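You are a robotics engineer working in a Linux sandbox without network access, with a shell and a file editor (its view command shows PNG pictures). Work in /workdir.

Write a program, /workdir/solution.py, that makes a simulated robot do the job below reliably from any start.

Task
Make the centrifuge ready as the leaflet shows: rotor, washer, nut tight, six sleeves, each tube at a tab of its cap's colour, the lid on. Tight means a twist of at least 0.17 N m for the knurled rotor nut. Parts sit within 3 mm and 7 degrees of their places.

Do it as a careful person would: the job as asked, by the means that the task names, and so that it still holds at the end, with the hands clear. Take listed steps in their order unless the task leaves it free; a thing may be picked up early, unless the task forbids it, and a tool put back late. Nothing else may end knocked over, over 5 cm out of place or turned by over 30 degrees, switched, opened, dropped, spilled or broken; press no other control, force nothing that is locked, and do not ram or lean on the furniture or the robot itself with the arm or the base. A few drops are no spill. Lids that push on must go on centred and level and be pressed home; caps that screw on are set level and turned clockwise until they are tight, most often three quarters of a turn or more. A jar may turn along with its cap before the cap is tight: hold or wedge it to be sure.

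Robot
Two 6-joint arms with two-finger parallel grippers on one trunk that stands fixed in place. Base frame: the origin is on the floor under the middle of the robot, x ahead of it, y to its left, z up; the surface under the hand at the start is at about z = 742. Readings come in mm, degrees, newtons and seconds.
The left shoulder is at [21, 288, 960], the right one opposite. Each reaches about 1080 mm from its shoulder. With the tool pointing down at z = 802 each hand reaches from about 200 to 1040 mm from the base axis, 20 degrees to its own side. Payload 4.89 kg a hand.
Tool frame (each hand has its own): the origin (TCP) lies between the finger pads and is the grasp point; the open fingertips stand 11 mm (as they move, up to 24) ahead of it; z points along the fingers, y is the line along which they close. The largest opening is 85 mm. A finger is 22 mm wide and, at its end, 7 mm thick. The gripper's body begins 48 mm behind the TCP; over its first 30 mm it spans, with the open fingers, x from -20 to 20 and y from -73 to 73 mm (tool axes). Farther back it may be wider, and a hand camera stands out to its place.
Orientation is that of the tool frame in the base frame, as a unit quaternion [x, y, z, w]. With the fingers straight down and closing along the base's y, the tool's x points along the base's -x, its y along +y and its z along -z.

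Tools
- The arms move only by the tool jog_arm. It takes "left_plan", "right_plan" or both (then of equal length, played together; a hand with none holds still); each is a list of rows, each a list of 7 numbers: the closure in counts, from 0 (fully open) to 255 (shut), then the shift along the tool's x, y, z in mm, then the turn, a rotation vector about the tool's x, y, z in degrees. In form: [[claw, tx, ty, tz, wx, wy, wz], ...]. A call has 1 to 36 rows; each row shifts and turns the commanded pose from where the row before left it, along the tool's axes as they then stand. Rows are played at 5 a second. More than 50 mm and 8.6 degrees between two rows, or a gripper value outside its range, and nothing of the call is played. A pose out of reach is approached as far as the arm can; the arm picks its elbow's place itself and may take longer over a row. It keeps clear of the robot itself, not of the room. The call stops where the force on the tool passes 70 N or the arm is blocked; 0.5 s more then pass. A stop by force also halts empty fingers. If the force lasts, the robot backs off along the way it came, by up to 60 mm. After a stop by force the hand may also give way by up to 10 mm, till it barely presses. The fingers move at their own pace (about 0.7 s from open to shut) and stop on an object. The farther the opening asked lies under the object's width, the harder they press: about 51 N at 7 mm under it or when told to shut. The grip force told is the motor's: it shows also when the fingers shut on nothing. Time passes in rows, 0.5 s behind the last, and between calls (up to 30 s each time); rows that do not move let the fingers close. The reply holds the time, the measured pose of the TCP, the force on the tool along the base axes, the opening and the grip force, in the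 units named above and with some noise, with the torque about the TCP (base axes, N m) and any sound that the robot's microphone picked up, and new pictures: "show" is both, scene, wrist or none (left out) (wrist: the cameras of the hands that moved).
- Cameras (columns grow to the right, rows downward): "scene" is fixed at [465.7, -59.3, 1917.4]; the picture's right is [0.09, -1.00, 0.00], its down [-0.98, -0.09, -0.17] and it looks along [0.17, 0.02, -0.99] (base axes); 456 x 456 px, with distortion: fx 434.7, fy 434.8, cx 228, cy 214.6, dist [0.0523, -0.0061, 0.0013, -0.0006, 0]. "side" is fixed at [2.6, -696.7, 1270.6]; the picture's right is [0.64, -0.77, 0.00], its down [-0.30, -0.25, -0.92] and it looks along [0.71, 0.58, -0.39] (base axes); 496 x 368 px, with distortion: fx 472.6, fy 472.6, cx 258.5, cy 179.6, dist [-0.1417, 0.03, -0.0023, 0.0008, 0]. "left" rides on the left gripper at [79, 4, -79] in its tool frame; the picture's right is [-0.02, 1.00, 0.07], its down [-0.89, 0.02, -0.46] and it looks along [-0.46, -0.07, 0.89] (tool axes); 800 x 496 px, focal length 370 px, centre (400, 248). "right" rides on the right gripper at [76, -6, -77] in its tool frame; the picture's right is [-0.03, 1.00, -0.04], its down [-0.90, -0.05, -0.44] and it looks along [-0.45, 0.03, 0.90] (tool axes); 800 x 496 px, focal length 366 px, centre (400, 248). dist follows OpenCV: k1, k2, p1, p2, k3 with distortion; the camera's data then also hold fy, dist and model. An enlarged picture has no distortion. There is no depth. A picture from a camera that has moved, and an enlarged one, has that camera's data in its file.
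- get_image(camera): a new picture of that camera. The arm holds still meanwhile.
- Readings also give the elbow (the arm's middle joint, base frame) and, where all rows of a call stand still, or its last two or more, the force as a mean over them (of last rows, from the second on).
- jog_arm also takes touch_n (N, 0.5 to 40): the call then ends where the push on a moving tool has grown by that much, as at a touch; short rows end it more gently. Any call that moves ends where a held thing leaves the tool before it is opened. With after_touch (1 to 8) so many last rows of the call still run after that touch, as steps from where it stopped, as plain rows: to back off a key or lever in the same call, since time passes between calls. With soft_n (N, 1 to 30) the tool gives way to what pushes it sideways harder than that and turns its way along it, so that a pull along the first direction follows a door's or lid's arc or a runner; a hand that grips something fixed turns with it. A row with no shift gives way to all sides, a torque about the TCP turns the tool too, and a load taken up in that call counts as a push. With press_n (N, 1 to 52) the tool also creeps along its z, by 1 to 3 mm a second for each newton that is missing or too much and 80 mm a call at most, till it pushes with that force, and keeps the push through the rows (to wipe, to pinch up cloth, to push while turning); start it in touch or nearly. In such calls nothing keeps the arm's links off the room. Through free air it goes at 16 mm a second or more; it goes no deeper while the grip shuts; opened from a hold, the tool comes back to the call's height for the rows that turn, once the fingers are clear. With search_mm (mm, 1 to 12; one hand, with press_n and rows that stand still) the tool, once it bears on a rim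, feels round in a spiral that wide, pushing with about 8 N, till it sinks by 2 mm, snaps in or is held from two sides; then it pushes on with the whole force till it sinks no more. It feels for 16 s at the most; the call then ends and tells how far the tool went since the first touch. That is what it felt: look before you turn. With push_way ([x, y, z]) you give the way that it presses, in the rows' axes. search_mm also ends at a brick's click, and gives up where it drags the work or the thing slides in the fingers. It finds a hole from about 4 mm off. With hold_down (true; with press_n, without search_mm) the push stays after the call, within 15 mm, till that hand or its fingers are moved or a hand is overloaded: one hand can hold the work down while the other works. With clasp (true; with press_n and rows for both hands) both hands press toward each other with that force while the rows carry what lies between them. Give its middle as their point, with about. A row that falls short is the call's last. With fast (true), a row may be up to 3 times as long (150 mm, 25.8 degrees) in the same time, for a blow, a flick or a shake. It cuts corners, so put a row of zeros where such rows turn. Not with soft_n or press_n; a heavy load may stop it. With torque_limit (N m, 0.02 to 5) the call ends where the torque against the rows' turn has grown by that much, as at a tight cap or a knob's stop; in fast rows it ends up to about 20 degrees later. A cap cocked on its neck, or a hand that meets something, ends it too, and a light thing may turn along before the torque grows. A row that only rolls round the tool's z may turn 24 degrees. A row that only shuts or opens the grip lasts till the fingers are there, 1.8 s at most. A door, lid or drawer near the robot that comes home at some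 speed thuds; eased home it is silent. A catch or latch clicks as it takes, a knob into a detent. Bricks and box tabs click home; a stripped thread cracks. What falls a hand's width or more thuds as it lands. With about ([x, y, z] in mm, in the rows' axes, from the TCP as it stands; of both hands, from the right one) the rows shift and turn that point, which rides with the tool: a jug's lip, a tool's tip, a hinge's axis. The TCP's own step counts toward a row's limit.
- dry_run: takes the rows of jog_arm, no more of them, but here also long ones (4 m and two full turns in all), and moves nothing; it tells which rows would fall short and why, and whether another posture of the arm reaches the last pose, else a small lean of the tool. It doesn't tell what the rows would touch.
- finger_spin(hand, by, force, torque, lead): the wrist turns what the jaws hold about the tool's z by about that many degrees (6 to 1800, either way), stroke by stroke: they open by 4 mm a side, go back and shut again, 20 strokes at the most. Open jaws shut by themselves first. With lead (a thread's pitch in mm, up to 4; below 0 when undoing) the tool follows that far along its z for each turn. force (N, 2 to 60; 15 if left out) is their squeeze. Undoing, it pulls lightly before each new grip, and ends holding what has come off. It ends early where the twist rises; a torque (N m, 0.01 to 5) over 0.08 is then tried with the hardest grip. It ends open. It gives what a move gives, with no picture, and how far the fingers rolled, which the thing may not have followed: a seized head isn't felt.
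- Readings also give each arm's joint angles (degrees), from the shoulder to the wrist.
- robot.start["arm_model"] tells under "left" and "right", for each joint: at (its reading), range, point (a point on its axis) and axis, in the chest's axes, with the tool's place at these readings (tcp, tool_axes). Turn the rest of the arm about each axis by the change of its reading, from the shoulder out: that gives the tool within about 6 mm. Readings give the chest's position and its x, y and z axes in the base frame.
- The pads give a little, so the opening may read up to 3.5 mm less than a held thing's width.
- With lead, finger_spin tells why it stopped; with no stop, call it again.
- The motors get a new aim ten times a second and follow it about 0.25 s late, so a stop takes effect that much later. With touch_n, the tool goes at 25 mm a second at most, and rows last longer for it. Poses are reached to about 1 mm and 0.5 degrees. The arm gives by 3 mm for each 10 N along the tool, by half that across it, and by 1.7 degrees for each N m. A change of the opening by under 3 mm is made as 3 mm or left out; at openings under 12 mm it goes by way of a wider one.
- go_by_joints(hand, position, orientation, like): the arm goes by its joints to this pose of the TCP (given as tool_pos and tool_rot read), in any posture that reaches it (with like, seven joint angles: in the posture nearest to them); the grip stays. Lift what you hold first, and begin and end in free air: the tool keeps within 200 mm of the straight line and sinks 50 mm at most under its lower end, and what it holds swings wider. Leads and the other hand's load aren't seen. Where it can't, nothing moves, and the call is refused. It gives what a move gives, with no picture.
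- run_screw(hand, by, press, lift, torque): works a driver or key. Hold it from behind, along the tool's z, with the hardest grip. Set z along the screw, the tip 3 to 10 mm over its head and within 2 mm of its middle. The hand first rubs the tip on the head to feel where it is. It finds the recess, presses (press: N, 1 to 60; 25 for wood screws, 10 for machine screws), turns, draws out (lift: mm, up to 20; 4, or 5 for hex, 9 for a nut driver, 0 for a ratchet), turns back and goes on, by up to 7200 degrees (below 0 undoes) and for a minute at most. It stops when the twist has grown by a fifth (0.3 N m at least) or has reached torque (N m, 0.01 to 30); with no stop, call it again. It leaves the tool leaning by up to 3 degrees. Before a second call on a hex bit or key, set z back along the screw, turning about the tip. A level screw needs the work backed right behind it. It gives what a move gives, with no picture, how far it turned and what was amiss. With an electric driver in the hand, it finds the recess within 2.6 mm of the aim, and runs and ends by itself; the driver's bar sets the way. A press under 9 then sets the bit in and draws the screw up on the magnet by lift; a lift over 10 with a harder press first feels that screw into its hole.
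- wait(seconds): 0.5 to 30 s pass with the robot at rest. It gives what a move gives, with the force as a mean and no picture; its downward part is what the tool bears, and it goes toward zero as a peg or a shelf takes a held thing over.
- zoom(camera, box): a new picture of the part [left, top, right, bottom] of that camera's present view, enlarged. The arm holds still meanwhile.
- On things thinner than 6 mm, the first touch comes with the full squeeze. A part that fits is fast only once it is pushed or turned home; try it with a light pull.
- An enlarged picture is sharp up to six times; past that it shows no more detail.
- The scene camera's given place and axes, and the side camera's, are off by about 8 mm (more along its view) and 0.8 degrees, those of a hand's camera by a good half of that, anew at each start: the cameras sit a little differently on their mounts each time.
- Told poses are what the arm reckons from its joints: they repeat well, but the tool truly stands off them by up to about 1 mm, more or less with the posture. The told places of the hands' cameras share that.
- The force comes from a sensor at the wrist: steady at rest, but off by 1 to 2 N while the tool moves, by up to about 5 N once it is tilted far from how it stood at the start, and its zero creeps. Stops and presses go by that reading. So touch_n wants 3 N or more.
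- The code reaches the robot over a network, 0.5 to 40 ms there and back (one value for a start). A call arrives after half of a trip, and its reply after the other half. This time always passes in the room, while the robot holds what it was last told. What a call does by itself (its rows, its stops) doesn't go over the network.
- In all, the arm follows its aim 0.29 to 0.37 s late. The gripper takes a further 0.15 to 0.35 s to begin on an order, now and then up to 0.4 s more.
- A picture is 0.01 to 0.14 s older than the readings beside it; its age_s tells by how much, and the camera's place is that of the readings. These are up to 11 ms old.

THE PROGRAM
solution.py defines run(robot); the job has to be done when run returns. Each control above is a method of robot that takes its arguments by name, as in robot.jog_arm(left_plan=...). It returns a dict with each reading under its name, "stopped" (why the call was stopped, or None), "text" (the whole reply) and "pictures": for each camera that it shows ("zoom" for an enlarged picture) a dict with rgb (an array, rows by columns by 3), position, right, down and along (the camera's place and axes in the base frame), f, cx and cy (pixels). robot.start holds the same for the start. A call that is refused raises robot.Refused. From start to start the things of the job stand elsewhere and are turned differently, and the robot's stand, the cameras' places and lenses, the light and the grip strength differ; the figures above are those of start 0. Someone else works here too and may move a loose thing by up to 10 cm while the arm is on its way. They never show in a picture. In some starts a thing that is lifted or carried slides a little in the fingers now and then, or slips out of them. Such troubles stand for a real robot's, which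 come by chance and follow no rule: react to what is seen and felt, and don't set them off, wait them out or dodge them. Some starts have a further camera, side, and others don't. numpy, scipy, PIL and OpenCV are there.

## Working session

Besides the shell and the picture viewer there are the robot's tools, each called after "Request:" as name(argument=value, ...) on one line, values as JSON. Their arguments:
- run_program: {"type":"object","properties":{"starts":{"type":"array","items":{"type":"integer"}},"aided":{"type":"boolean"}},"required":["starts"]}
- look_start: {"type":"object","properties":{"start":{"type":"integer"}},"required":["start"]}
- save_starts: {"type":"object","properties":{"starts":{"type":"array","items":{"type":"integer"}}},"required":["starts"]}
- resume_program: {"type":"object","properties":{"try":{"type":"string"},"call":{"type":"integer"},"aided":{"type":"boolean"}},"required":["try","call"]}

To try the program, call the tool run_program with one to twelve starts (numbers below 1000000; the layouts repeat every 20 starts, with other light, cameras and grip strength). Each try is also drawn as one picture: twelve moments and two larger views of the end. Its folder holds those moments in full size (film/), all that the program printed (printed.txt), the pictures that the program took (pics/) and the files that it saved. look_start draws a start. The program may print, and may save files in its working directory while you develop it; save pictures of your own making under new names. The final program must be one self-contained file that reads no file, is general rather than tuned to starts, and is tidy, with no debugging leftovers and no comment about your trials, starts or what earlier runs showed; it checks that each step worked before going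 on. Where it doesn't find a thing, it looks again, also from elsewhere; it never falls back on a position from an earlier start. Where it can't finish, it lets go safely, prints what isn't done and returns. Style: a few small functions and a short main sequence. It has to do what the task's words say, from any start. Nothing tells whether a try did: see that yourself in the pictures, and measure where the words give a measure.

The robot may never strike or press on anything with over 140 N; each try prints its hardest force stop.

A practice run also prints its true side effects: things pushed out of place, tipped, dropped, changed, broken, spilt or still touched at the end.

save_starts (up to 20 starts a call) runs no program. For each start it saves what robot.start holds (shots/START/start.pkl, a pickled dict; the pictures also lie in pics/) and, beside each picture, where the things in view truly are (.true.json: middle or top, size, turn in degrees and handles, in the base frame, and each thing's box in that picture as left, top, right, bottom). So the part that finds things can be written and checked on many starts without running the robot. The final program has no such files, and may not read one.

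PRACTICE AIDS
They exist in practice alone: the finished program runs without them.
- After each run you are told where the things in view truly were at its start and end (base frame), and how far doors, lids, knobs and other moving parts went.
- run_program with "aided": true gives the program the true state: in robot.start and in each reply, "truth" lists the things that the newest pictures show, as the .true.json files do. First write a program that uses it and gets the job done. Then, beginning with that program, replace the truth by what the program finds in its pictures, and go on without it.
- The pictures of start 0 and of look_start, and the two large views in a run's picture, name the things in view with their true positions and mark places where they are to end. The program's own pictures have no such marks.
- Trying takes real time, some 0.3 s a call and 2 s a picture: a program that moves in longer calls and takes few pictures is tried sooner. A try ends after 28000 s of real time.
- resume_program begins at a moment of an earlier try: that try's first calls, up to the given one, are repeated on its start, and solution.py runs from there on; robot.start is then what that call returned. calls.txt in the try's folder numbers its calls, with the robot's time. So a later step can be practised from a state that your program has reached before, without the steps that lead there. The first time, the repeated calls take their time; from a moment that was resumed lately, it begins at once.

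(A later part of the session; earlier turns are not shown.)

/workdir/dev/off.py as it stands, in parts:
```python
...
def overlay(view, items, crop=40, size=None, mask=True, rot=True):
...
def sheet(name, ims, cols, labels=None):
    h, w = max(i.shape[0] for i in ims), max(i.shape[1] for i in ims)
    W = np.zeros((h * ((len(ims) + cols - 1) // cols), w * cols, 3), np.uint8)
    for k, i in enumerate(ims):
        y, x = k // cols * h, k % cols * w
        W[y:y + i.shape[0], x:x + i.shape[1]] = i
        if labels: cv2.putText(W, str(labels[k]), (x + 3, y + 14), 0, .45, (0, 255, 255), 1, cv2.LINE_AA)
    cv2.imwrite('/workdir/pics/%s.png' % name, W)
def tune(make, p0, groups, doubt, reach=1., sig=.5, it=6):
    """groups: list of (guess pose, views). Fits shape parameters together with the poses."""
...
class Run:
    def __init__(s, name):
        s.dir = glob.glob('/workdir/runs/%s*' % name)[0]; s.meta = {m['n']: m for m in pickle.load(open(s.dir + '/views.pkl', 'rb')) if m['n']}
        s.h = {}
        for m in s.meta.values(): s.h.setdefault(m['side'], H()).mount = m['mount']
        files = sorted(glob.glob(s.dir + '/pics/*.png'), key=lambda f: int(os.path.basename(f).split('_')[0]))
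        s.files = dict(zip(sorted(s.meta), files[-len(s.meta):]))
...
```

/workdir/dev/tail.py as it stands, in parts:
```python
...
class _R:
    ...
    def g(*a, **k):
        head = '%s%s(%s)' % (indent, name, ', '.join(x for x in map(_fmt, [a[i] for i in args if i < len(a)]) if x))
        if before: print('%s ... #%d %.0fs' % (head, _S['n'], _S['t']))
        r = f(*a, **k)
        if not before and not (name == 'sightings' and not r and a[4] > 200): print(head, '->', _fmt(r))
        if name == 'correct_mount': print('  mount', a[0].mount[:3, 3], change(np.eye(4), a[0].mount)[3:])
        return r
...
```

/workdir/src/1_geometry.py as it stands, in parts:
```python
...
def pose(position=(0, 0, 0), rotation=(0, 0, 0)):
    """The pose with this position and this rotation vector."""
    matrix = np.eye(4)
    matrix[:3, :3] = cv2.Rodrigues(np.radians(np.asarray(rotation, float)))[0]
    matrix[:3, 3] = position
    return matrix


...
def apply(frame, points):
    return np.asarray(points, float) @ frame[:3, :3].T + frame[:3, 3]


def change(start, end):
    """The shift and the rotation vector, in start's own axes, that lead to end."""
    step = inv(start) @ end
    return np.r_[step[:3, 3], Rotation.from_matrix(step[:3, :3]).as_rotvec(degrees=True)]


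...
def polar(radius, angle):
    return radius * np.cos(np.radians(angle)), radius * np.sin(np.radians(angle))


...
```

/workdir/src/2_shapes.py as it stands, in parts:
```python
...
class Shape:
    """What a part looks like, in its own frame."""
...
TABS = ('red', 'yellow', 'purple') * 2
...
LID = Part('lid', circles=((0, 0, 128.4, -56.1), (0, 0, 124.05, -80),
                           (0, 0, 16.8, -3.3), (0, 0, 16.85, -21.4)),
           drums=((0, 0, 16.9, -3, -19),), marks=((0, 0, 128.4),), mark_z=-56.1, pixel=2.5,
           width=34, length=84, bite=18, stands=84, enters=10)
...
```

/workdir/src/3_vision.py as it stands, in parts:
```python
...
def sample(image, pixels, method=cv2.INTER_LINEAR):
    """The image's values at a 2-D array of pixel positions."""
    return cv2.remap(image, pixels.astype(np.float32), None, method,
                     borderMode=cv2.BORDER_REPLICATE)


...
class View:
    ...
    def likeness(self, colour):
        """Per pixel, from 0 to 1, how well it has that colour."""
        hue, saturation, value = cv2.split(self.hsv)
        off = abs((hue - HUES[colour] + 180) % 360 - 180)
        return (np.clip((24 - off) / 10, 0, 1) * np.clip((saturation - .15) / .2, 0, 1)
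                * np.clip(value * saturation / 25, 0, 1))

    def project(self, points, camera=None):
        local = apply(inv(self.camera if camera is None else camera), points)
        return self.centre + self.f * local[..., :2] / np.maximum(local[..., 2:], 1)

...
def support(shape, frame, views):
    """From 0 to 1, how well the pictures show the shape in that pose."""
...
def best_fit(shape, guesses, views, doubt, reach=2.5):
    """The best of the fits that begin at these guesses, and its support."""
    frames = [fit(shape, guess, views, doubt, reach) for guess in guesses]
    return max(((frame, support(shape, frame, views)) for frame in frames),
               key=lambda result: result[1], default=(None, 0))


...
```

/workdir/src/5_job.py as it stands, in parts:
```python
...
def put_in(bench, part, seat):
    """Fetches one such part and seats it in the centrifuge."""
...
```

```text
...............................................................................................................................................................................................................................................................................................................................................................................................................................................................................................................................................................................................................................................................................................................................................................................................................................................................................................................................................................................................................................................................................................................................................................................................................................................................................................................................................................................................................................................................................................................................................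..............................................................................................................................................................................................................................................................................................................................................................................................................................................................................................................................................................................................................................................................................................................................................................................................................................................................................................................................................................................................................
END calls 330 sim 546 real 793 cpu 18

start 38: the program ran to its end; ended at 551 s after 329 calls; force stops 0; side effects: none; picture: runs/014_start38/film.png
truly, at the start (base frame, mm): benchtop centrifuge middle [702.0, 202.0, 812.0], turned -107.0 degrees; six-armed rotor middle [846.0, -72.0, 755.0], turned -144.0 degrees; rotor washer middle [884.0, -184.0, 750.0], turned -88.0 degrees; tube sleeve middle [628.0, -48.0, 774.0], turned -27.0 degrees; red-capped sample tube middle [596.0, -105.0, 784.0], turned -31.0 degrees; tube sleeve middle [642.0, -89.0, 774.0], turned 29.0 degrees; yellow-capped sample tube middle [582.0, -64.0, 784.0], turned 31.0 degrees; tube sleeve middle [656.0, -129.0, 774.0], turned -32.0 degrees; purple-capped sample tube middle [638.0, -227.0, 784.0],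 turned 99.0 degrees; tube sleeve middle [671.0, -170.0, 774.0], turned 37.0 degrees; red-capped sample tube middle [653.0, -267.0, 784.0], turned 54.0 degrees; tube sleeve middle [685.0, -210.0, 774.0], turned 65.0 degrees; yellow-capped sample tube middle [610.0, -145.0, 784.0], turned 108.0 degrees; tube sleeve middle [699.0, -251.0, 774.0], turned 29.0 degrees; purple-capped sample tube middle [624.0, -186.0, 784.0], turned -107.0 degrees; domed centrifuge lid middle [731.0, 510.0, 778.0], turned -177.0 degrees
truly, at the end (base frame, mm): benchtop centrifuge middle [702.0, 202.0, 812.0], turned -107.0 degrees; six-armed rotor middle [708.0, 200.0, 856.0], turned -107.0 degrees; tube sleeve middle [675.0, 237.0, 832.0], turned -72.0 degrees; red-capped sample tube middle [723.0, 248.0, 853.0], turned -3.0 degrees; tube sleeve middle [756.0, 211.0, 833.0], turned 56.0 degrees; yellow-capped sample tube middle [743.0, 164.0, 853.0], turned 44.0 degrees; tube sleeve middle [693.0, 152.0, 833.0], turned 26.0 degrees; purple-capped sample tube middle [756.0, 211.0, 853.0], turned 129.0 degrees; tube sleeve middle [723.0, 248.0, 832.0], turned 154.0 degrees; red-capped sample tube middle [694.0, 152.0, 853.0], turned 112.0 degrees; tube sleeve middle [659.0, 189.0, 832.0], turned 124.0 degrees; yellow-capped sample tube middle [675.0, 238.0, 853.0], turned 136.0 degrees; tube sleeve middle [742.0, 164.0, 833.0], turned 118.0 degrees; purple-capped sample tube middle [659.0, 190.0, 853.0], turned -34.0 degrees; domed centrifuge lid middle [708.0, 201.0, 905.0], turned 165.0 degrees; knurled rotor nut middle [708.0, 200.0, 886.0], turned 52.0 degrees
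................................................................................................................................................................................................................................................................................................................................................................................................................................................................................................................................................................................................................................................................................................................................................................................................................................................................................................................................................................................................................................................................................................................................................................................................................................................................................................................................................................................................................................................................................................................................................................................................................................................................................................................................................................................................................................................................................................................................................................................................................................................................................................................................................................................................................................................................................................................................................................................................................................................................................................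.............................................................
END calls 329 sim 551 real 862 cpu 20

start 39: the program ran to its end; ended at 540 s after 333 calls; force stops 0; side effects: none; picture: runs/014_start39/film.png
truly, at the start (base frame, mm): benchtop centrifuge middle [679.0, 39.0, 812.0], turned -107.0 degrees; six-armed rotor middle [712.0, -212.0, 756.0], turned 49.0 degrees; rotor washer middle [769.0, -323.0, 752.0], turned -89.0 degrees; tube sleeve middle [564.0, -191.0, 774.0], turned -53.0 degrees; red-capped sample tube middle [508.0, -225.0, 784.0], turned 111.0 degrees; tube sleeve middle [556.0, -234.0, 774.0], turned -47.0 degrees; yellow-capped sample tube middle [476.0, -394.0, 784.0], turned 135.0 degrees; tube sleeve middle [548.0, -276.0, 774.0], turned -26.0 degrees; purple-capped sample tube middle [515.0, -182.0, 784.0], turned -11.0 degrees; tube sleeve middle [540.0, -318.0, 774.0], turned -141.0 degrees; red-capped sample tube middle [492.0, -309.0, 784.0], turned 126.0 degrees; tube sleeve middle [532.0, -360.0, 774.0], turned 6.0 degrees; yellow-capped sample tube middle [500.0, -267.0, 784.0], turned 139.0 degrees; tube sleeve middle [524.0, -403.0, 774.0], turned -121.0 degrees; purple-capped sample tube middle [484.0, -351.0, 784.0], turned 146.0 degrees; domed centrifuge lid middle [671.0, 388.0, 778.0], turned -152.0 degrees
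truly, at the end (base frame, mm): benchtop centrifuge middle [679.0, 39.0, 812.0], turned -107.0 degrees; six-armed rotor middle [686.0, 37.0, 856.0], turned -107.0 degrees; rotor washer middle [685.0, 37.0, 873.0], turned -68.0 degrees; tube sleeve middle [700.0, 85.0, 832.0], turned -70.0 degrees; red-capped sample tube middle [671.0, -11.0, 853.0], turned 94.0 degrees; tube sleeve middle [652.0, 74.0, 832.0], turned -94.0 degrees; yellow-capped sample tube middle [652.0, 74.0, 853.0], turned 178.0 degrees; tube sleeve middle [637.0, 25.0, 832.0], turned -42.0 degrees; purple-capped sample tube middle [734.0, 49.0, 853.0], turned 3.0 degrees; tube sleeve middle [720.0, 1.0, 833.0], turned -143.0 degrees; red-capped sample tube middle [699.0, 85.0, 853.0], turned 109.0 degrees; tube sleeve middle [671.0, -11.0, 833.0], turned 95.0 degrees; yellow-capped sample tube middle [720.0, 1.0, 853.0], turned 166.0 degrees; tube sleeve middle [734.0, 49.0, 832.0], turned -78.0 degrees; purple-capped sample tube middle [637.0, 26.0, 852.0], turned -170.0 degrees; domed centrifuge lid middle [685.0, 37.0, 905.0], turned 177.0 degrees
.........................................................................................................................................................................................................................................................................................................................................................................................................................................................................................................................................................................................................................................................................................................................................................................................................................................................................................................................................................................................................................................................................................................................................................................................................................................................................................................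....................................................................................................................................................................................................................................................................................................................................................................................................................................................................................................................................................................................................................................................................................................................................................................................................................................................................................................................................................................................................................................................................................................................................................................................................................................................
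END calls 333 sim 540 real 781 cpu 18

start 40: the program ran to its end; ended at 529 s after 319 calls; force stops 0; side effects: none; picture: runs/014_start40/film.png
truly, at the start (base frame, mm): benchtop centrifuge middle [765.0, -45.0, 818.0], turned -78.0 degrees; six-armed rotor middle [783.0, -300.0, 761.0], turned -116.0 degrees; rotor washer middle [832.0, -430.0, 757.0], turned -93.0 degrees; tube sleeve middle [657.0, -244.0, 780.0], turned 109.0 degrees; red-capped sample tube middle [608.0, -287.0, 790.0], turned 178.0 degrees; tube sleeve middle [656.0, -287.0, 780.0], turned -67.0 degrees; yellow-capped sample tube middle [606.0, -373.0, 790.0], turned 133.0 degrees; tube sleeve middle [656.0, -330.0, 780.0], turned 2.0 degrees; purple-capped sample tube middle [608.0, -244.0, 790.0], turned 155.0 degrees; tube sleeve middle [655.0, -373.0, 780.0], turned -45.0 degrees; red-capped sample tube middle [605.0, -459.0, 790.0], turned 36.0 degrees; tube sleeve middle [655.0, -416.0, 780.0], turned 173.0 degrees; yellow-capped sample tube middle [607.0, -330.0, 790.0], turned 33.0 degrees; tube sleeve middle [654.0, -459.0, 780.0], turned 73.0 degrees; purple-capped sample tube middle [606.0, -416.0, 790.0], turned -85.0 degrees; domed centrifuge lid middle [708.0, 308.0, 784.0], turned -90.0 degrees
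truly, at the end (base frame, mm): benchtop centrifuge middle [765.0, -45.0, 818.0], turned -78.0 degrees; six-armed rotor middle [772.0, -44.0, 861.0], turned -78.0 degrees; rotor washer middle [771.0, -44.0, 878.0], turned -78.0 degrees; tube sleeve middle [810.0, -11.0, 838.0], turned 135.0 degrees; red-capped sample tube middle [762.0, 6.0, 858.0], turned -110.0 degrees; tube sleeve middle [725.0, -28.0, 838.0], turned -82.0 degrees; yellow-capped sample tube middle [820.0, -59.0, 858.0], turned -170.0 degrees; tube sleeve middle [762.0, 5.0, 838.0], turned 14.0 degrees; purple-capped sample tube middle [736.0, -78.0, 858.0], turned 167.0 degrees; tube sleeve middle [782.0, -93.0, 838.0], turned 27.0 degrees; red-capped sample tube middle [782.0, -93.0, 858.0], turned 92.0 degrees; tube sleeve middle [735.0, -78.0, 838.0], turned -114.0 degrees; yellow-capped sample tube middle [725.0, -28.0, 858.0], turned 105.0 degrees; tube sleeve middle [820.0, -60.0, 838.0], turned 100.0 degrees; purple-capped sample tube middle [810.0, -10.0, 858.0], turned -44.0 degrees; domed centrifuge lid middle [772.0, -44.0, 911.0], turned -108.0 degrees
............................................................................................................................................................................................................................................................................................................................................................................................................................................................................................................................................................................................................................................................................................................................................................................................................................................................................................................................................................................................................................................................................................................................................................................................................................................................................................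.................................................................................................................................................................................................................................................................................................................................................................................................................................................................................................................................................................................................................................................................................................................................................................................................................................................................................................................................................................................................................................................................................................................................................................................................................................................................
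END calls 319 sim 529 real 798 cpu 17
```

```bash
cd /workdir && mkdir -p keep && cp -r src keep/src_014 && python dev/ev.py 014; for s in 29 30 31 32 33 34 35 36 37 38 39 40; do echo "$s: $(awk '/torque grew/{f=1} /best_fit\(nut/{f=0} f' runs/014_start$s/printed.txt | sed -E "s/.*T\[.*, (.*)\] gap (\S+) j7 (\S+).*/\3:\1/" | tr '\n' ' ' | cut -c1-200)"; done; ls runs/014_start40
```

```text
== 014_start29
  5:sleeve pick(sleeve) -> None
  16:purple tube SLIDE [0.16, 0.32, 52.1] -> TRUTH #299 purple-capped sample tube [629.  56. 862.] tilt 0 yaw -106.0 inhand [-1.25  1.11 49.91]
== 014_start30
  11:red tube pick(red tube) -> None
  12:yellow tube pick(yellow tube) -> None
  12:yellow tube pick(yellow tube) -> None
  13:purple tube pick(purple tube) -> None
== 014_start31
  5:sleeve pick(sleeve) -> None
  5:sleeve pick(sleeve) -> None
  12:yellow tube pick(yellow tube) -> None
  13:purple tube pick(purple tube) -> None
  17:lid TRUTH #315 domed centrifuge lid [719. 315. 788.] tilt 0 yaw -103.0
== 014_start32
  11:red tube pick(red tube) -> None
  11:red tube pick(red tube) -> None
  12:yellow tube pick(yellow tube) -> None
== 014_start33
  5:sleeve pick(sleeve) -> None
== 014_start34
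  5:sleeve pick(sleeve) -> None
  12:yellow tube pick(yellow tube) -> None
== 014_start35
  5:sleeve pick(sleeve) -> None
  17:lid #310 531s l 7  [532.3 476.4 882.2] l[-0.4 -0.1] y30.0  gap 22.4 j7 6.8 ['stopped in row 7 (left hand): the held thing left the tool; the commanded pose is now the measured one']
  17:lid TRUTH #310 domed centrifuge lid [526. 487. 777.] tilt 0 yaw -60.0
== 014_start36
  5:sleeve pick(sleeve) -> None
  6:sleeve pick(sleeve) -> None
  6:sleeve pick(sleeve) -> None
  11:red tube pick(red tube) -> None
  12:yellow tube pick(yellow tube) -> None
  17:lid seated(lid) -> False
  17:lid Stopped: the lid is not in its seat. Not done: lid
== 014_start37
  11:red tube pick(red tube) -> None
  12:yellow tube pick(yellow tube) -> None
  13:purple tube pick(purple tube) -> None
  17:lid seated(lid) -> False
  17:lid Stopped: the lid is not in its seat. Not done: lid
== 014_start38
  13:purple tube pick(purple tube) -> None
  17:lid seated(lid) -> False
  17:lid Stopped: the lid is not in its seat. Not done: lid
== 014_start39
  3:nut lower(nut) -> False
  11:red tube pick(red tube) -> None
  13:purple tube pick(purple tube) -> None
  17:lid seated(lid) -> False
  17:lid Stopped: the lid is not in its seat. Not done: lid
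== 014_start40
  11:red tube pick(red tube) -> None
29: 72.0:-0.16 71.8:-0.16 73.0:0.17 75.5:0.19 77.7:0.18 79.0:0.44 80.1:0.0 80.1:-0.03 
30: 65.6:-0.16 64.4:-0.14 66.0:0.19 69.3:0.21 71.4:0.25 73.6:0.25 75.7:0.25 77.4:0.24 78.5:0.87 80.0:0.01 80.6:0.0 
31: 72.3:-0.15 72.2:-0.14 73.5:0.16 76.0:0.15 77.8:0.15 79.9:0.13 81.1:0.65 82.4:-0.02 82.4:-0.03 
32: 75.0:-0.09 74.6:-0.1 76.5:0.12 78.3:0.1 80.7:0.13 82.5:0.14 84.6:0.26 86.1:0.53 87.2:0.03 87.6:0.01 
33: 67.7:-0.14 67.2:-0.11 68.9:0.14 70.8:0.17 73.2:0.16 75.6:0.17 77.4:0.17 78.8:0.51 79.8:0.0 79.8:-0.01 
34: 71.6:-0.15 71.4:-0.14 72.7:0.16 74.9:0.18 77.3:0.18 79.1:0.17 80.2:0.72 81.7:0.0 82.2:-0.02 
35: 75.7:-0.15 75.3:-0.14 76.6:0.14 78.9:0.14 81.3:0.14 83.0:0.22 83.1:1.33 85.8:0.0 85.8:-0.04 
36: 63.7:-0.15 63.7:-0.12 65.4:0.16 67.1:0.18 69.3:0.2 71.3:0.24 73.4:0.27 75.5:0.27 77.7:0.23 79.5:0.25 80.5:0.95 82.0:-0.01 82.5:-0.01 
37: 67.1:-0.15 66.3:-0.15 67.8:0.22 70.0:0.23 72.3:0.23 74.5:0.26 76.5:0.27 78.7:0.28 80.1:0.6 81.4:0.01 81.3:0.01 
38: -67.4:-0.18 -67.2:-0.18 -68.4:0.2 -70.6:0.21 -72.8:0.23 -74.9:0.26 -76.9:0.28 -79.1:0.28 -81.4:0.34 -81.5:1.08 -83.5:0.0 -83.5:0.0 
39: 71.6:-0.14 71.1:-0.15 73.0:0.11 74.8:0.11 76.9:0.15 79.4:0.15 81.2:0.15 82.7:0.5 83.7:-0.04 84.0:-0.02 
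40: 65.4:-0.19 65.3:-0.19 66.5:0.17 68.8:0.19 71.1:0.22 72.9:0.23 75.1:0.22 77.2:0.21 78.8:0.39 81.1:0.42 82.0:0.02 82.0:0.0 
calls.txt
film
film.png
pics
printed.txt
solution.py
truths.pkl
views.pkl
```

```bash
cd /workdir
for s in 33 35 36 37 38 39; do grep -B1 "seated(lid" runs/014_start$s/printed.txt | head -1; grep "best_fit(centrifuge" runs/014_start$s/printed.txt | tail -1; done; for s in 29 30 31 32 33 34 36 37; do echo $s $(grep -B9 -E "pick\(.*\) -> None" runs/014_start$s/printed.txt | grep choose_grip | sed -E 's/choose_grip\((.*\]) l.*->.*/\1/' | tr '\n' ' '); done; awk '/^put_in\(nut/,/^tighten/' runs/014_start39/printed.txt | cut -c1-170 | tail -26
```

```text
  best_fit(lid, (v321)) -> ([ 728.8 -109.6  946.6] l[-0.1 -0. ] y104.9, 0.76)
  best_fit(centrifuge, (v316)) -> ([ 729.  -110.1  887.4] l[0. 0.] y104.9, 0.54)
  best_fit(lid, (v332)) -> ([532.7 123.6 946.6] l[ 0.1 -0. ] y80.7, 0.69)
  best_fit(centrifuge, (v327)) -> ([532.5 123.9 887.2] l[0. 0.] y80.7, 0.48)
  best_fit(lid, (v335)) -> ([726.1 -29.9 956.3] l[0.8 0. ] y-15.3, 0.70)
  best_fit(centrifuge, (v330)) -> ([724.7 -28.5 900.1] l[0. 0.] y-15.3, 0.48)
  best_fit(lid, (v328)) -> ([588.8  38.1 955.3] l[ 0.9 -0.4] y103.1, 0.75)
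  best_fit(centrifuge, (v323)) -> ([587.8  38.1 899.8] l[0. 0.] y103.1, 0.48)
  best_fit(lid, (v327)) -> ([708.8 200.3 944.6] l[1.  0.1] y72.4, 0.71)
  best_fit(centrifuge, (v322)) -> ([707.7 200.2 888.9] l[0. 0.] y72.4, 0.53)
  best_fit(lid, (v331)) -> ([686.   37.3 944.6] l[ 0.9 -0.2] y73.4, 0.77)
  best_fit(centrifuge, (v326)) -> ([685.4  37.4 889. ] l[0. 0.] y73.4, 0.53)
29 sleeve, [ 740.9 -329. 816.8]
30 red tube, [ 697.5 -218.5 826.8] yellow tube, [ 761.9 -152.4 825.3] yellow tube, [ 793.3 -306.1 827.1] purple tube, [ 786.4 -241.9 826.4]
31 sleeve, [ 763. -361.5 818.1] sleeve, [ 762. -307.5 818. ] yellow tube, [ 753.5 -364.4 838. ] purple tube, [ 755.9 -310.4 838.5]
32 red tube, [ 667.5 -328.1 827. ] red tube, [ 593.2 -253. 827.9] yellow tube, [ 682.6 -277.1 827.6]
33 sleeve, [ 800.1 -443.9 806.4]
34 sleeve, [ 787. -232.9 810.2] yellow tube, [ 781.5 -234.7 830.5]
36 sleeve, [ 840.2 -324.9 818.7] sleeve, [ 826.5 -271.6 818.5] sleeve, [ 810.7 -417.3 819.2] red tube, [ 829.9 -328.9 838.2] yellow tube, [ 819.4 -276.9 838. ]
37 red tube, [ 604.3 -247.6 837.8] yellow tube, [ 581.1 -389.5 838.4] purple tube, [ 611.9 -300.1 837.9]
  sightings(nut, v57) -> ([ 677.1 -320.3  761.1] l[ 0.3 -0.1] y0.0)
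  choose_grip(nut, [ 677.1 -320.3  761.1] l[ 0.3 -0.1] y0.0) -> [-0.  0. 15.] l[0. 0.] y180.0
    #58 91s r 3  [ 677.6 -320.4  787.7] l[ 0.2 -0.2] y0.1 F[-0.3, 0.5, 0.4] T[-0.06, -0.04, -0.02] gap 43.2 j7 -3.3 
    #59 92s r 4 {'touch_n': 10} [ 677.7 -320.2  776.2] l[ 0.2 -0.2] y0.1 F[-0.4, 0.0, 0.6] T[-0.01, -0.08, -0.02] gap 43.2 j7 -3.3 
    #60 94s r 1  [ 677.8 -320.2  776.3] l[ 0.2 -0.2] y0.1 F[-0.3, -0.2, 0.7] T[0.03, -0.07, -0.03] gap 31.7 j7 -3.3 
  pick(nut) -> [ 0.6 -0.2 15.2] l[-0.1  0.2] y-179.9
    #61 96s r 4  [ 677.9 -320.   801. ] l[ 0.2 -0.2] y0.1 F[0.2, -0.2, -0.5] T[0.03, 0.01, -0.02] gap 31.7 j7 -3.3 
    #62 99s r 14  [687.   37.7 934.6] l[-0. -0.] y27.9 F[-0.1, 0.3, 0.2] T[-0.03, -0.01, -0.02] gap 31.7 j7 -1.7 
  best_fit(centrifuge, (v63)) -> ([685.9  37.2 888.5] l[0. 0.] y73.1, 0.76)
  best_fit(nut, (v63, v64)) -> ([686.6  37.5 919.3] l[0.  0.2] y27.8, 0.62)
    #65 100s r 2  [686.9  37.9 926.5] l[0. 0.] y28.4 F[-0.3, 0.3, 0.3] T[-0.04, -0.05, -0.03] gap 31.7 j7 -2.1 
  line_up(nut) -> [ 0.5  0.1 15.3] l[-0.1  0.2] y-179.9
    #66 101s r 4 {'touch_n': 5} [686.7  37.2 921.8] l[0. 0.] y28.4 F[-1.9, -1.3, 1.1] T[-0.5, 0.4, -0.04] gap 31.7 j7 -2.2 ["stopped in row 4 (right hand): the force on t
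  lower(nut) -> False
    #67 103s r 4  [686.3  37.4 936. ] l[0. 0.] y28.4 F[0.0, 0.4, 0.6] T[-0.06, 0.0, -0.01] gap 31.7 j7 -2.1 
  best_fit(centrifuge, (v68)) -> ([685.9  36.9 888.7] l[0. 0.] y73.1, 0.76)
  best_fit(nut, (v68, v69)) -> ([686.2  37.1 920.8] l[0.2 0.1] y28.3, 0.63)
    #70 104s r 2  [686.4  37.7 927.3] l[0. 0.] y28.4 F[0.2, 0.1, 0.5] T[-0.02, 0.01, -0.01] gap 31.7 j7 -2.1 
  line_up(nut) -> [ 0.2 -0.3 15.2] l[-0.2  0. ] y-179.9
    #71 105s r 4 {'touch_n': 5} [686.2  37.2 918.8] l[0.2 0.1] y28.2 F[-0.2, -0.7, 1.4] T[0.1, -0.02, -0.04] gap 31.7 j7 -2.2 ["stopped in row 4 (right hand): the force o
  lower(nut) -> True
    #72 107s r 1  [686.1  37.2 918.8] l[0.2 0.1] y28.4 F[-0.1, 0.0, 0.6] T[0.0, 0.01, -0.04] gap 41.9 j7 -2.2 
    #73 108s r 3  [686.2  36.9 978.9] l[0.2 0.1] y28.2 F[-0.4, 0.4, -0.2] T[-0.06, -0.06, -0.03] gap 41.9 j7 -2.2 
  best_fit(nut, (v74)) -> ([685.6  36.5 903.6] l[0.5 0.1] y73.1, 0.74)
  seated(nut) -> True
tighten() ... #74 108s
```

```bash
cd /workdir && cat > dev/slides.py <<'E'
import sys, re, glob, numpy as np
np.set_printoptions(precision=2, suppress=True, linewidth=200)
D={}; S={}
for d in sorted(sum([glob.glob('/workdir/runs/%s*' % a) for a in sys.argv[1:]], [])):
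    p=None
    for l in open(d + '/printed.txt'):
        m=re.match(r'  (pick|line_up)\((.*)\) -> \[(.*?)\] l\[(.*?)\]',l)
        if m:
            v=np.array((m[3]+' '+m[4]).split(),float); k=m[2].split()[-1]
            if m[1]=='pick': p=v
            elif p is not None:
                D.setdefault(k,[]).append(v-p)
                if abs(v-p).max()>1.8: print(d[-11:],m[2],v-p)
                p=v
        m=re.match(r'  best_fit\((.*?), \(v\d+(, v\d+)?\)\) -> .*, (\S+)\)',l)
        if m and p is not None: S.setdefault((m[1].split()[-1],bool(m[2])),[]).append(float(m[3]))
for k,v in D.items(): print(k,len(v),np.mean(v,0),np.std(v,0))
for k,v in S.items(): print(k,len(v),np.percentile(v,[0,2,10,50,90]))
E
python dev/slides.py 012 014
```

```text
rotor 20 [ 0.16 -0.05  0.02  0.06  0.02] [0.43 0.5  0.32 0.2  0.16]
washer 20 [-0.01 -0.1  -0.34  0.28  0.04] [0.28 0.53 0.27 0.23 0.24]
nut 21 [-0.06 -0.04  0.14 -0.1  -0.04] [0.28 0.44 0.42 0.18 0.21]
sleeve 118 [-0.16  0.04  0.19  0.7  -0.01] [0.29 0.56 0.28 0.19 0.48]
tube 120 [-0.18  0.13  0.12 -0.52  0.09] [0.25 0.55 0.42 0.34 0.4 ]
lid 19 [-0.04  0.06 -0.18  0.03  0.04] [0.31 0.48 0.21 0.13 0.09]
('centrifuge', False) 433 [0.44 0.49 0.61 0.71 0.9 ]
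('rotor', False) 100 [0.73 0.74 0.77 0.85 0.9 ]
('washer', True) 20 [0.74 0.76 0.82 0.85 0.87]
('washer', False) 20 [0.71 0.72 0.75 0.79 0.83]
('nut', True) 21 [0.5  0.5  0.51 0.62 0.66]
('nut', False) 40 [0.51 0.56 0.61 0.69 0.8 ]
('sleeve', True) 136 [0.59 0.66 0.69 0.76 0.82]
('sleeve', False) 118 [0.66 0.69 0.73 0.77 0.82]
('tube', True) 124 [0.43 0.48 0.53 0.64 0.71]
('tube', False) 120 [0.03 0.5  0.54 0.61 0.67]
('lid', False) 38 [0.64 0.65 0.66 0.72 0.76]
```

```bash
cd /workdir && cat >> dev/off.py <<'E'
import re
def inhand(run, name):
    """(guess from the upright pick, views) for each first in-hand look at that part"""
    R = Run(run); out = []; last = None; fresh = False
    for l in open(R.dir + '/printed.txt'):
        m = re.match(r'  pick\((.*)\) -> \[(.*?)\] l\[(.*?)\]', l)
        if m: fresh = name in m[1]; p = np.array(m[2].split(), float); ln = np.radians(np.array(m[3].split(), float))
        m = re.match(r'  best_fit\((.*?), \(v(\d+)(, v(\d+))?\)\)', l)
        if m and fresh and name in m[1]:
            vs = [R(int(n)) for n in (m[2], m[4]) if n]; fresh = False
            z = np.r_[ln, -np.sqrt(1 - ln @ ln)]; x = np.cross((0, 1, 0), z); x /= norm(x); T = np.eye(4); T[:3] = np.c_[x, np.cross(z, x), z, p]
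            out.append((vs[0].tool @ T, vs))
    return out
E
python - <<'E'
exec(open('dev/off.py').read())
runs=['014_start%d'%s for s in (29,30,32,35,38)]
gs=sum([inhand(r,'sleeve')[:4] for r in runs],[]); gt=sum([inhand(r,'tube')[:4] for r in runs],[])
def ms(a,b,c,d,e,f,g): return Shape('s',circles=((0,0,a,0),(0,0,b,0),(0,0,c,g),(0,0,e,f)),drums=((0,0,c,-.7,-13.9),(0,0,d,-14.3,-62)))
def mt(a,b,c,d,e,f,g): return Shape('t',circles=((0,0,a,-.3),(0,0,b,g),(0,0,e,f)),drums=((0,0,c,-1,-17.2),(0,0,d,-17.8,-80)))
p,F=tune(ms,[11.8,8.23,12.48,9.42,9.2,-65.5,-14],gs,(.7,.7,1,.2,.2,0),reach=1.5); S=ms(*p)
print(np.mean([support(S,f,g[1]) for f,g in zip(F,gs)]))
ims=[overlay(gs[k][1][1],[(S,F[k])],size=(400,480),mask=False) for k in (0,5,17)]
p,F=tune(mt,[7.75,7.8,7.85,6.35,5.6,-84.6,-17.4],gt,(.7,.7,1,.2,.2,0),reach=1.5); S=mt(*p)
print(np.mean([support(S,f,g[1]) for f,g in zip(F,gt)]))
ims+=[overlay(gt[k][1][1],[(S,F[k])],size=(400,480),mask=False) for k in (0,5,17)]
sheet('a',ims,6)
E
```

```text
params [ 11.78   8.24  12.32   9.38   9.32 -63.44 -14.26] +- [0.02 0.02 0.02 0.02 0.04 0.16 0.05]
0.6261015460800169
params [  7.39   7.55   7.42   6.58   5.67 -86.09 -18.11] +- [0.02 0.03 0.02 0.02 0.07 0.26 0.06]
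0.5619709629101342
```

View /workdir/pics/a.png

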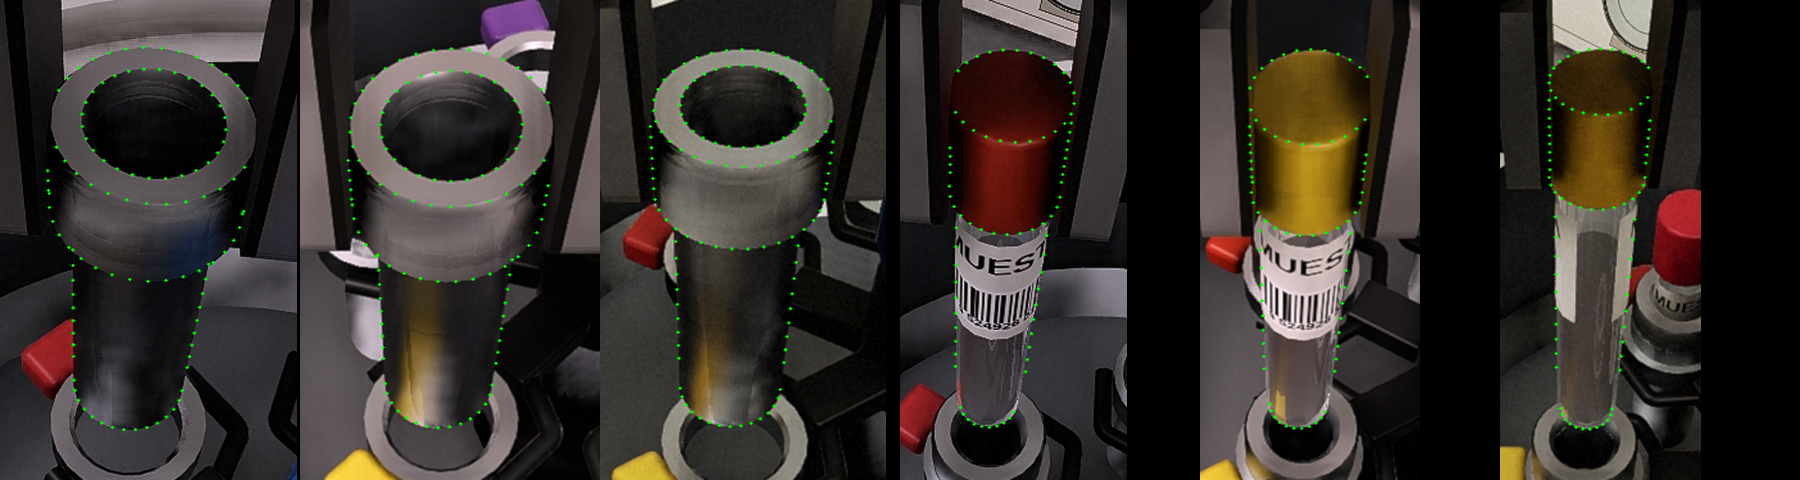

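```bash
cd /workdir && python - <<'E'
exec(open('dev/off.py').read())
for s in 33,35,36,37,38,39:
    R=Run('014_start%d'%s); L=open(R.dir+'/printed.txt').read()
    m=re.findall(r'best_fit\(centrifuge, \(v\d+\)\) -> \(\[(.*?)\] l.*? y(\S+),',L)[-1]; G=pose(np.array(m[0].split(),float)+(0,0,59))
    v=R(max(R.meta)); out=[]
    for reach,d in (2.5,(1,1,2,1,1,0)),(1.5,(1,1,2,1,1,0)),(1.5,(1,1,1,.5,.5,0)):
        f,sc=best_fit(LID,[G],[v],d,reach); out.append('%s %.2f'%(change(G,f)[:5],sc))
    print(s,*out)
# tab colours in the view before the first tube
for s in range(29,41):
    R=Run('014_start%d'%s); L=open(R.dir+'/printed.txt').read(); L=L[:L.index('put_in(washer')]
    m=re.findall(r'best_fit\(rotor, \(v(\d+)\)\) -> \(\[(.*?)\] l.*? y(\S+),',L)[-1]; G=pose(np.array(m[1].split(),float),(0,0,float(m[2]))); v=R(int(m[0]))
    px=v.project(apply(G,[(*polar(69.7,60*k),-18) for k in range(6)]))[None]
    print(s,sample(v.free,px)[0],*[sample(v.likeness(c),px)[0].round(1) for c in TABS[:3]])
E
```

```text
33 [-0.22  0.56  0.25  0.   -0.11] 0.76 [-0.22  0.54  0.24  0.   -0.11] 0.76 [-0.2   0.54  0.24  0.01 -0.1 ] 0.76
35 [ 0.19 -0.23  0.37 -0.02  0.05] 0.67 [ 0.19 -0.25  0.38 -0.01  0.05] 0.67 [ 0.18 -0.24  0.37 -0.01  0.04] 0.67
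36 [ 1.45 -1.32 -2.82 -0.04  0.87] 0.71 [ 0.54 -0.65  0.42 -0.06 -0.06] 0.69 [ 0.56 -0.67  0.41 -0.06 -0.05] 0.69
37 [ 1.11 -0.12 -3.44  0.34  0.95] 0.75 [ 0.2   0.33 -0.3   0.16 -0.13] 0.71 [ 0.17  0.33 -0.3   0.16 -0.14] 0.71
38 [ 0.93  0.17 -2.58  0.15  1.29] 0.73 [-0.06  0.38  0.36  0.16 -0.01] 0.71 [-0.04  0.4   0.37  0.15  0.  ] 0.71
39 [ 0.56 -0.11 -3.34  0.12  0.87] 0.77 [-0.46  0.48  0.5   0.12 -0.07] 0.75 [-0.46  0.5   0.46  0.12 -0.07] 0.75
29 [1 1 1 1 1 1] [1. 0. 0. 1. 0. 0.] [0. 1. 0. 0. 1. 0.] [0. 0. 1. 0. 0. 1.]
30 [0 1 1 1 1 1] [0.3 0.  0.  1.  0.  0. ] [0. 1. 0. 0. 1. 0.] [0. 0. 1. 0. 0. 1.]
31 [1 1 1 1 1 0] [1. 0. 0. 1. 0. 0.] [0. 1. 0. 0. 1. 0.] [0. 0. 1. 0. 0. 0.]
32 [1 1 1 0 0 1] [1. 0. 0. 0. 0. 0.] [0.  1.  0.  0.1 0.1 0. ] [0. 0. 1. 0. 0. 1.]
33 [1 1 1 0 0 1] [1.  0.  0.  0.8 0.  0. ] [0. 1. 0. 0. 0. 0.] [0. 0. 1. 0. 0. 1.]
34 [1 1 1 1 1 1] [1. 0. 0. 1. 0. 0.] [0. 1. 0. 0. 1. 0.] [0. 0. 1. 0. 0. 1.]
35 [0 1 1 1 1 1] [0. 0. 0. 0. 0. 0.] [1. 1. 0. 0. 0. 0.] [0. 0. 0. 0. 0. 0.]
36 [1 1 1 1 1 1] [1. 0. 0. 1. 0. 0.] [0. 1. 0. 0. 1. 0.] [0. 0. 1. 0. 0. 1.]
37 [1 1 1 0 1 1] [1. 0. 0. 0. 0. 0.] [0. 1. 0. 0. 1. 0.] [0. 0. 1. 0. 0. 1.]
38 [1 1 1 1 1 1] [1. 0. 0. 1. 0. 0.] [0. 1. 0. 0. 1. 0.] [0. 0. 1. 0. 0. 1.]
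39 [1 1 1 1 1 1] [1. 0. 0. 1. 0. 0.] [0. 1. 0. 0. 1. 0.] [0. 0. 1. 0. 0. 1.]
40 [1 1 1 1 1 1] [1. 0. 0. 1. 0. 0.] [0. 1. 0. 0. 1. 0.] [0.  0.  0.9 0.  0.  1. ]
```

```bash
cd /workdir && ls runs/014_start35/pics | grep png | (head -6; echo ...; grep scene) ; ls runs/014_start35/pics | grep -c scene.png; sed -i "s#files = sorted(glob.glob(s.dir + '/pics/\*.png'), key#files = sorted([f for f in glob.glob(s.dir + '/pics/*.png') if 'scene' not in f and 'side' not in f], key#" dev/off.py && python - <<'E'
exec(open('dev/off.py').read())
for s in (35,):
    R=Run('014_start%d'%s); L=open(R.dir+'/printed.txt').read(); L=L[:L.index('put_in(washer')]
    m=re.findall(r'best_fit\(rotor, \(v(\d+)\)\) -> \(\[(.*?)\] l.*? y(\S+),',L)[-1]; G=pose(np.array(m[1].split(),float),(0,0,float(m[2]))); v=R(int(m[0]))
    px=v.project(apply(G,[(*polar(69.7,60*k),-18) for k in range(6)]))[None]
    print(s,sample(v.free,px)[0],*[sample(v.likeness(c),px)[0].round(1) for c in TABS[:3]])
E
sed -n 1,75p src/5_job.py | head -5; grep -n "^def \|^class " src/5_job.py
```

```text
000_left.png
000_right.png
000_scene.png
000_side.png
003_right.png
006_zoom.png
...
2
35 [0 1 1 1 1 1] [0. 0. 0. 1. 0. 0.] [0. 1. 0. 0. 1. 0.] [0. 0. 1. 0. 0. 1.]
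# --------------------------------------------------------------- the bench

BENCH_HEIGHT = 742           # roughly; the cameras tell it exactly
SPOTS = [(x, y) for x in (740, 560, 400, 880) for y in (-300, -100, -500, 100, 330, 520)]
STANDING = (2, 2, 2, .5, .5, 3)          # how far an upright part may be off a sighting
8:class Bench:
156:def grips(part, tilt):
164:def easiest_turn(bench, part, seat, grip):
171:def choose_grip(bench, part, frame, seat):
186:def pick(bench, part, seat):
213:def holds(hand, part):
217:def line_up(bench, part, seat, held):
236:def lower(bench, part, seat, held):
243:def seated(bench, part, seat):
251:def put_in(bench, part, seat):
290:def add(bench, part, seat):
300:def take_over(bench, hand):
311:def stroke(hand, start):
329:def tighten(bench):
361:def get_bearings(bench):
372:def run(robot):
```

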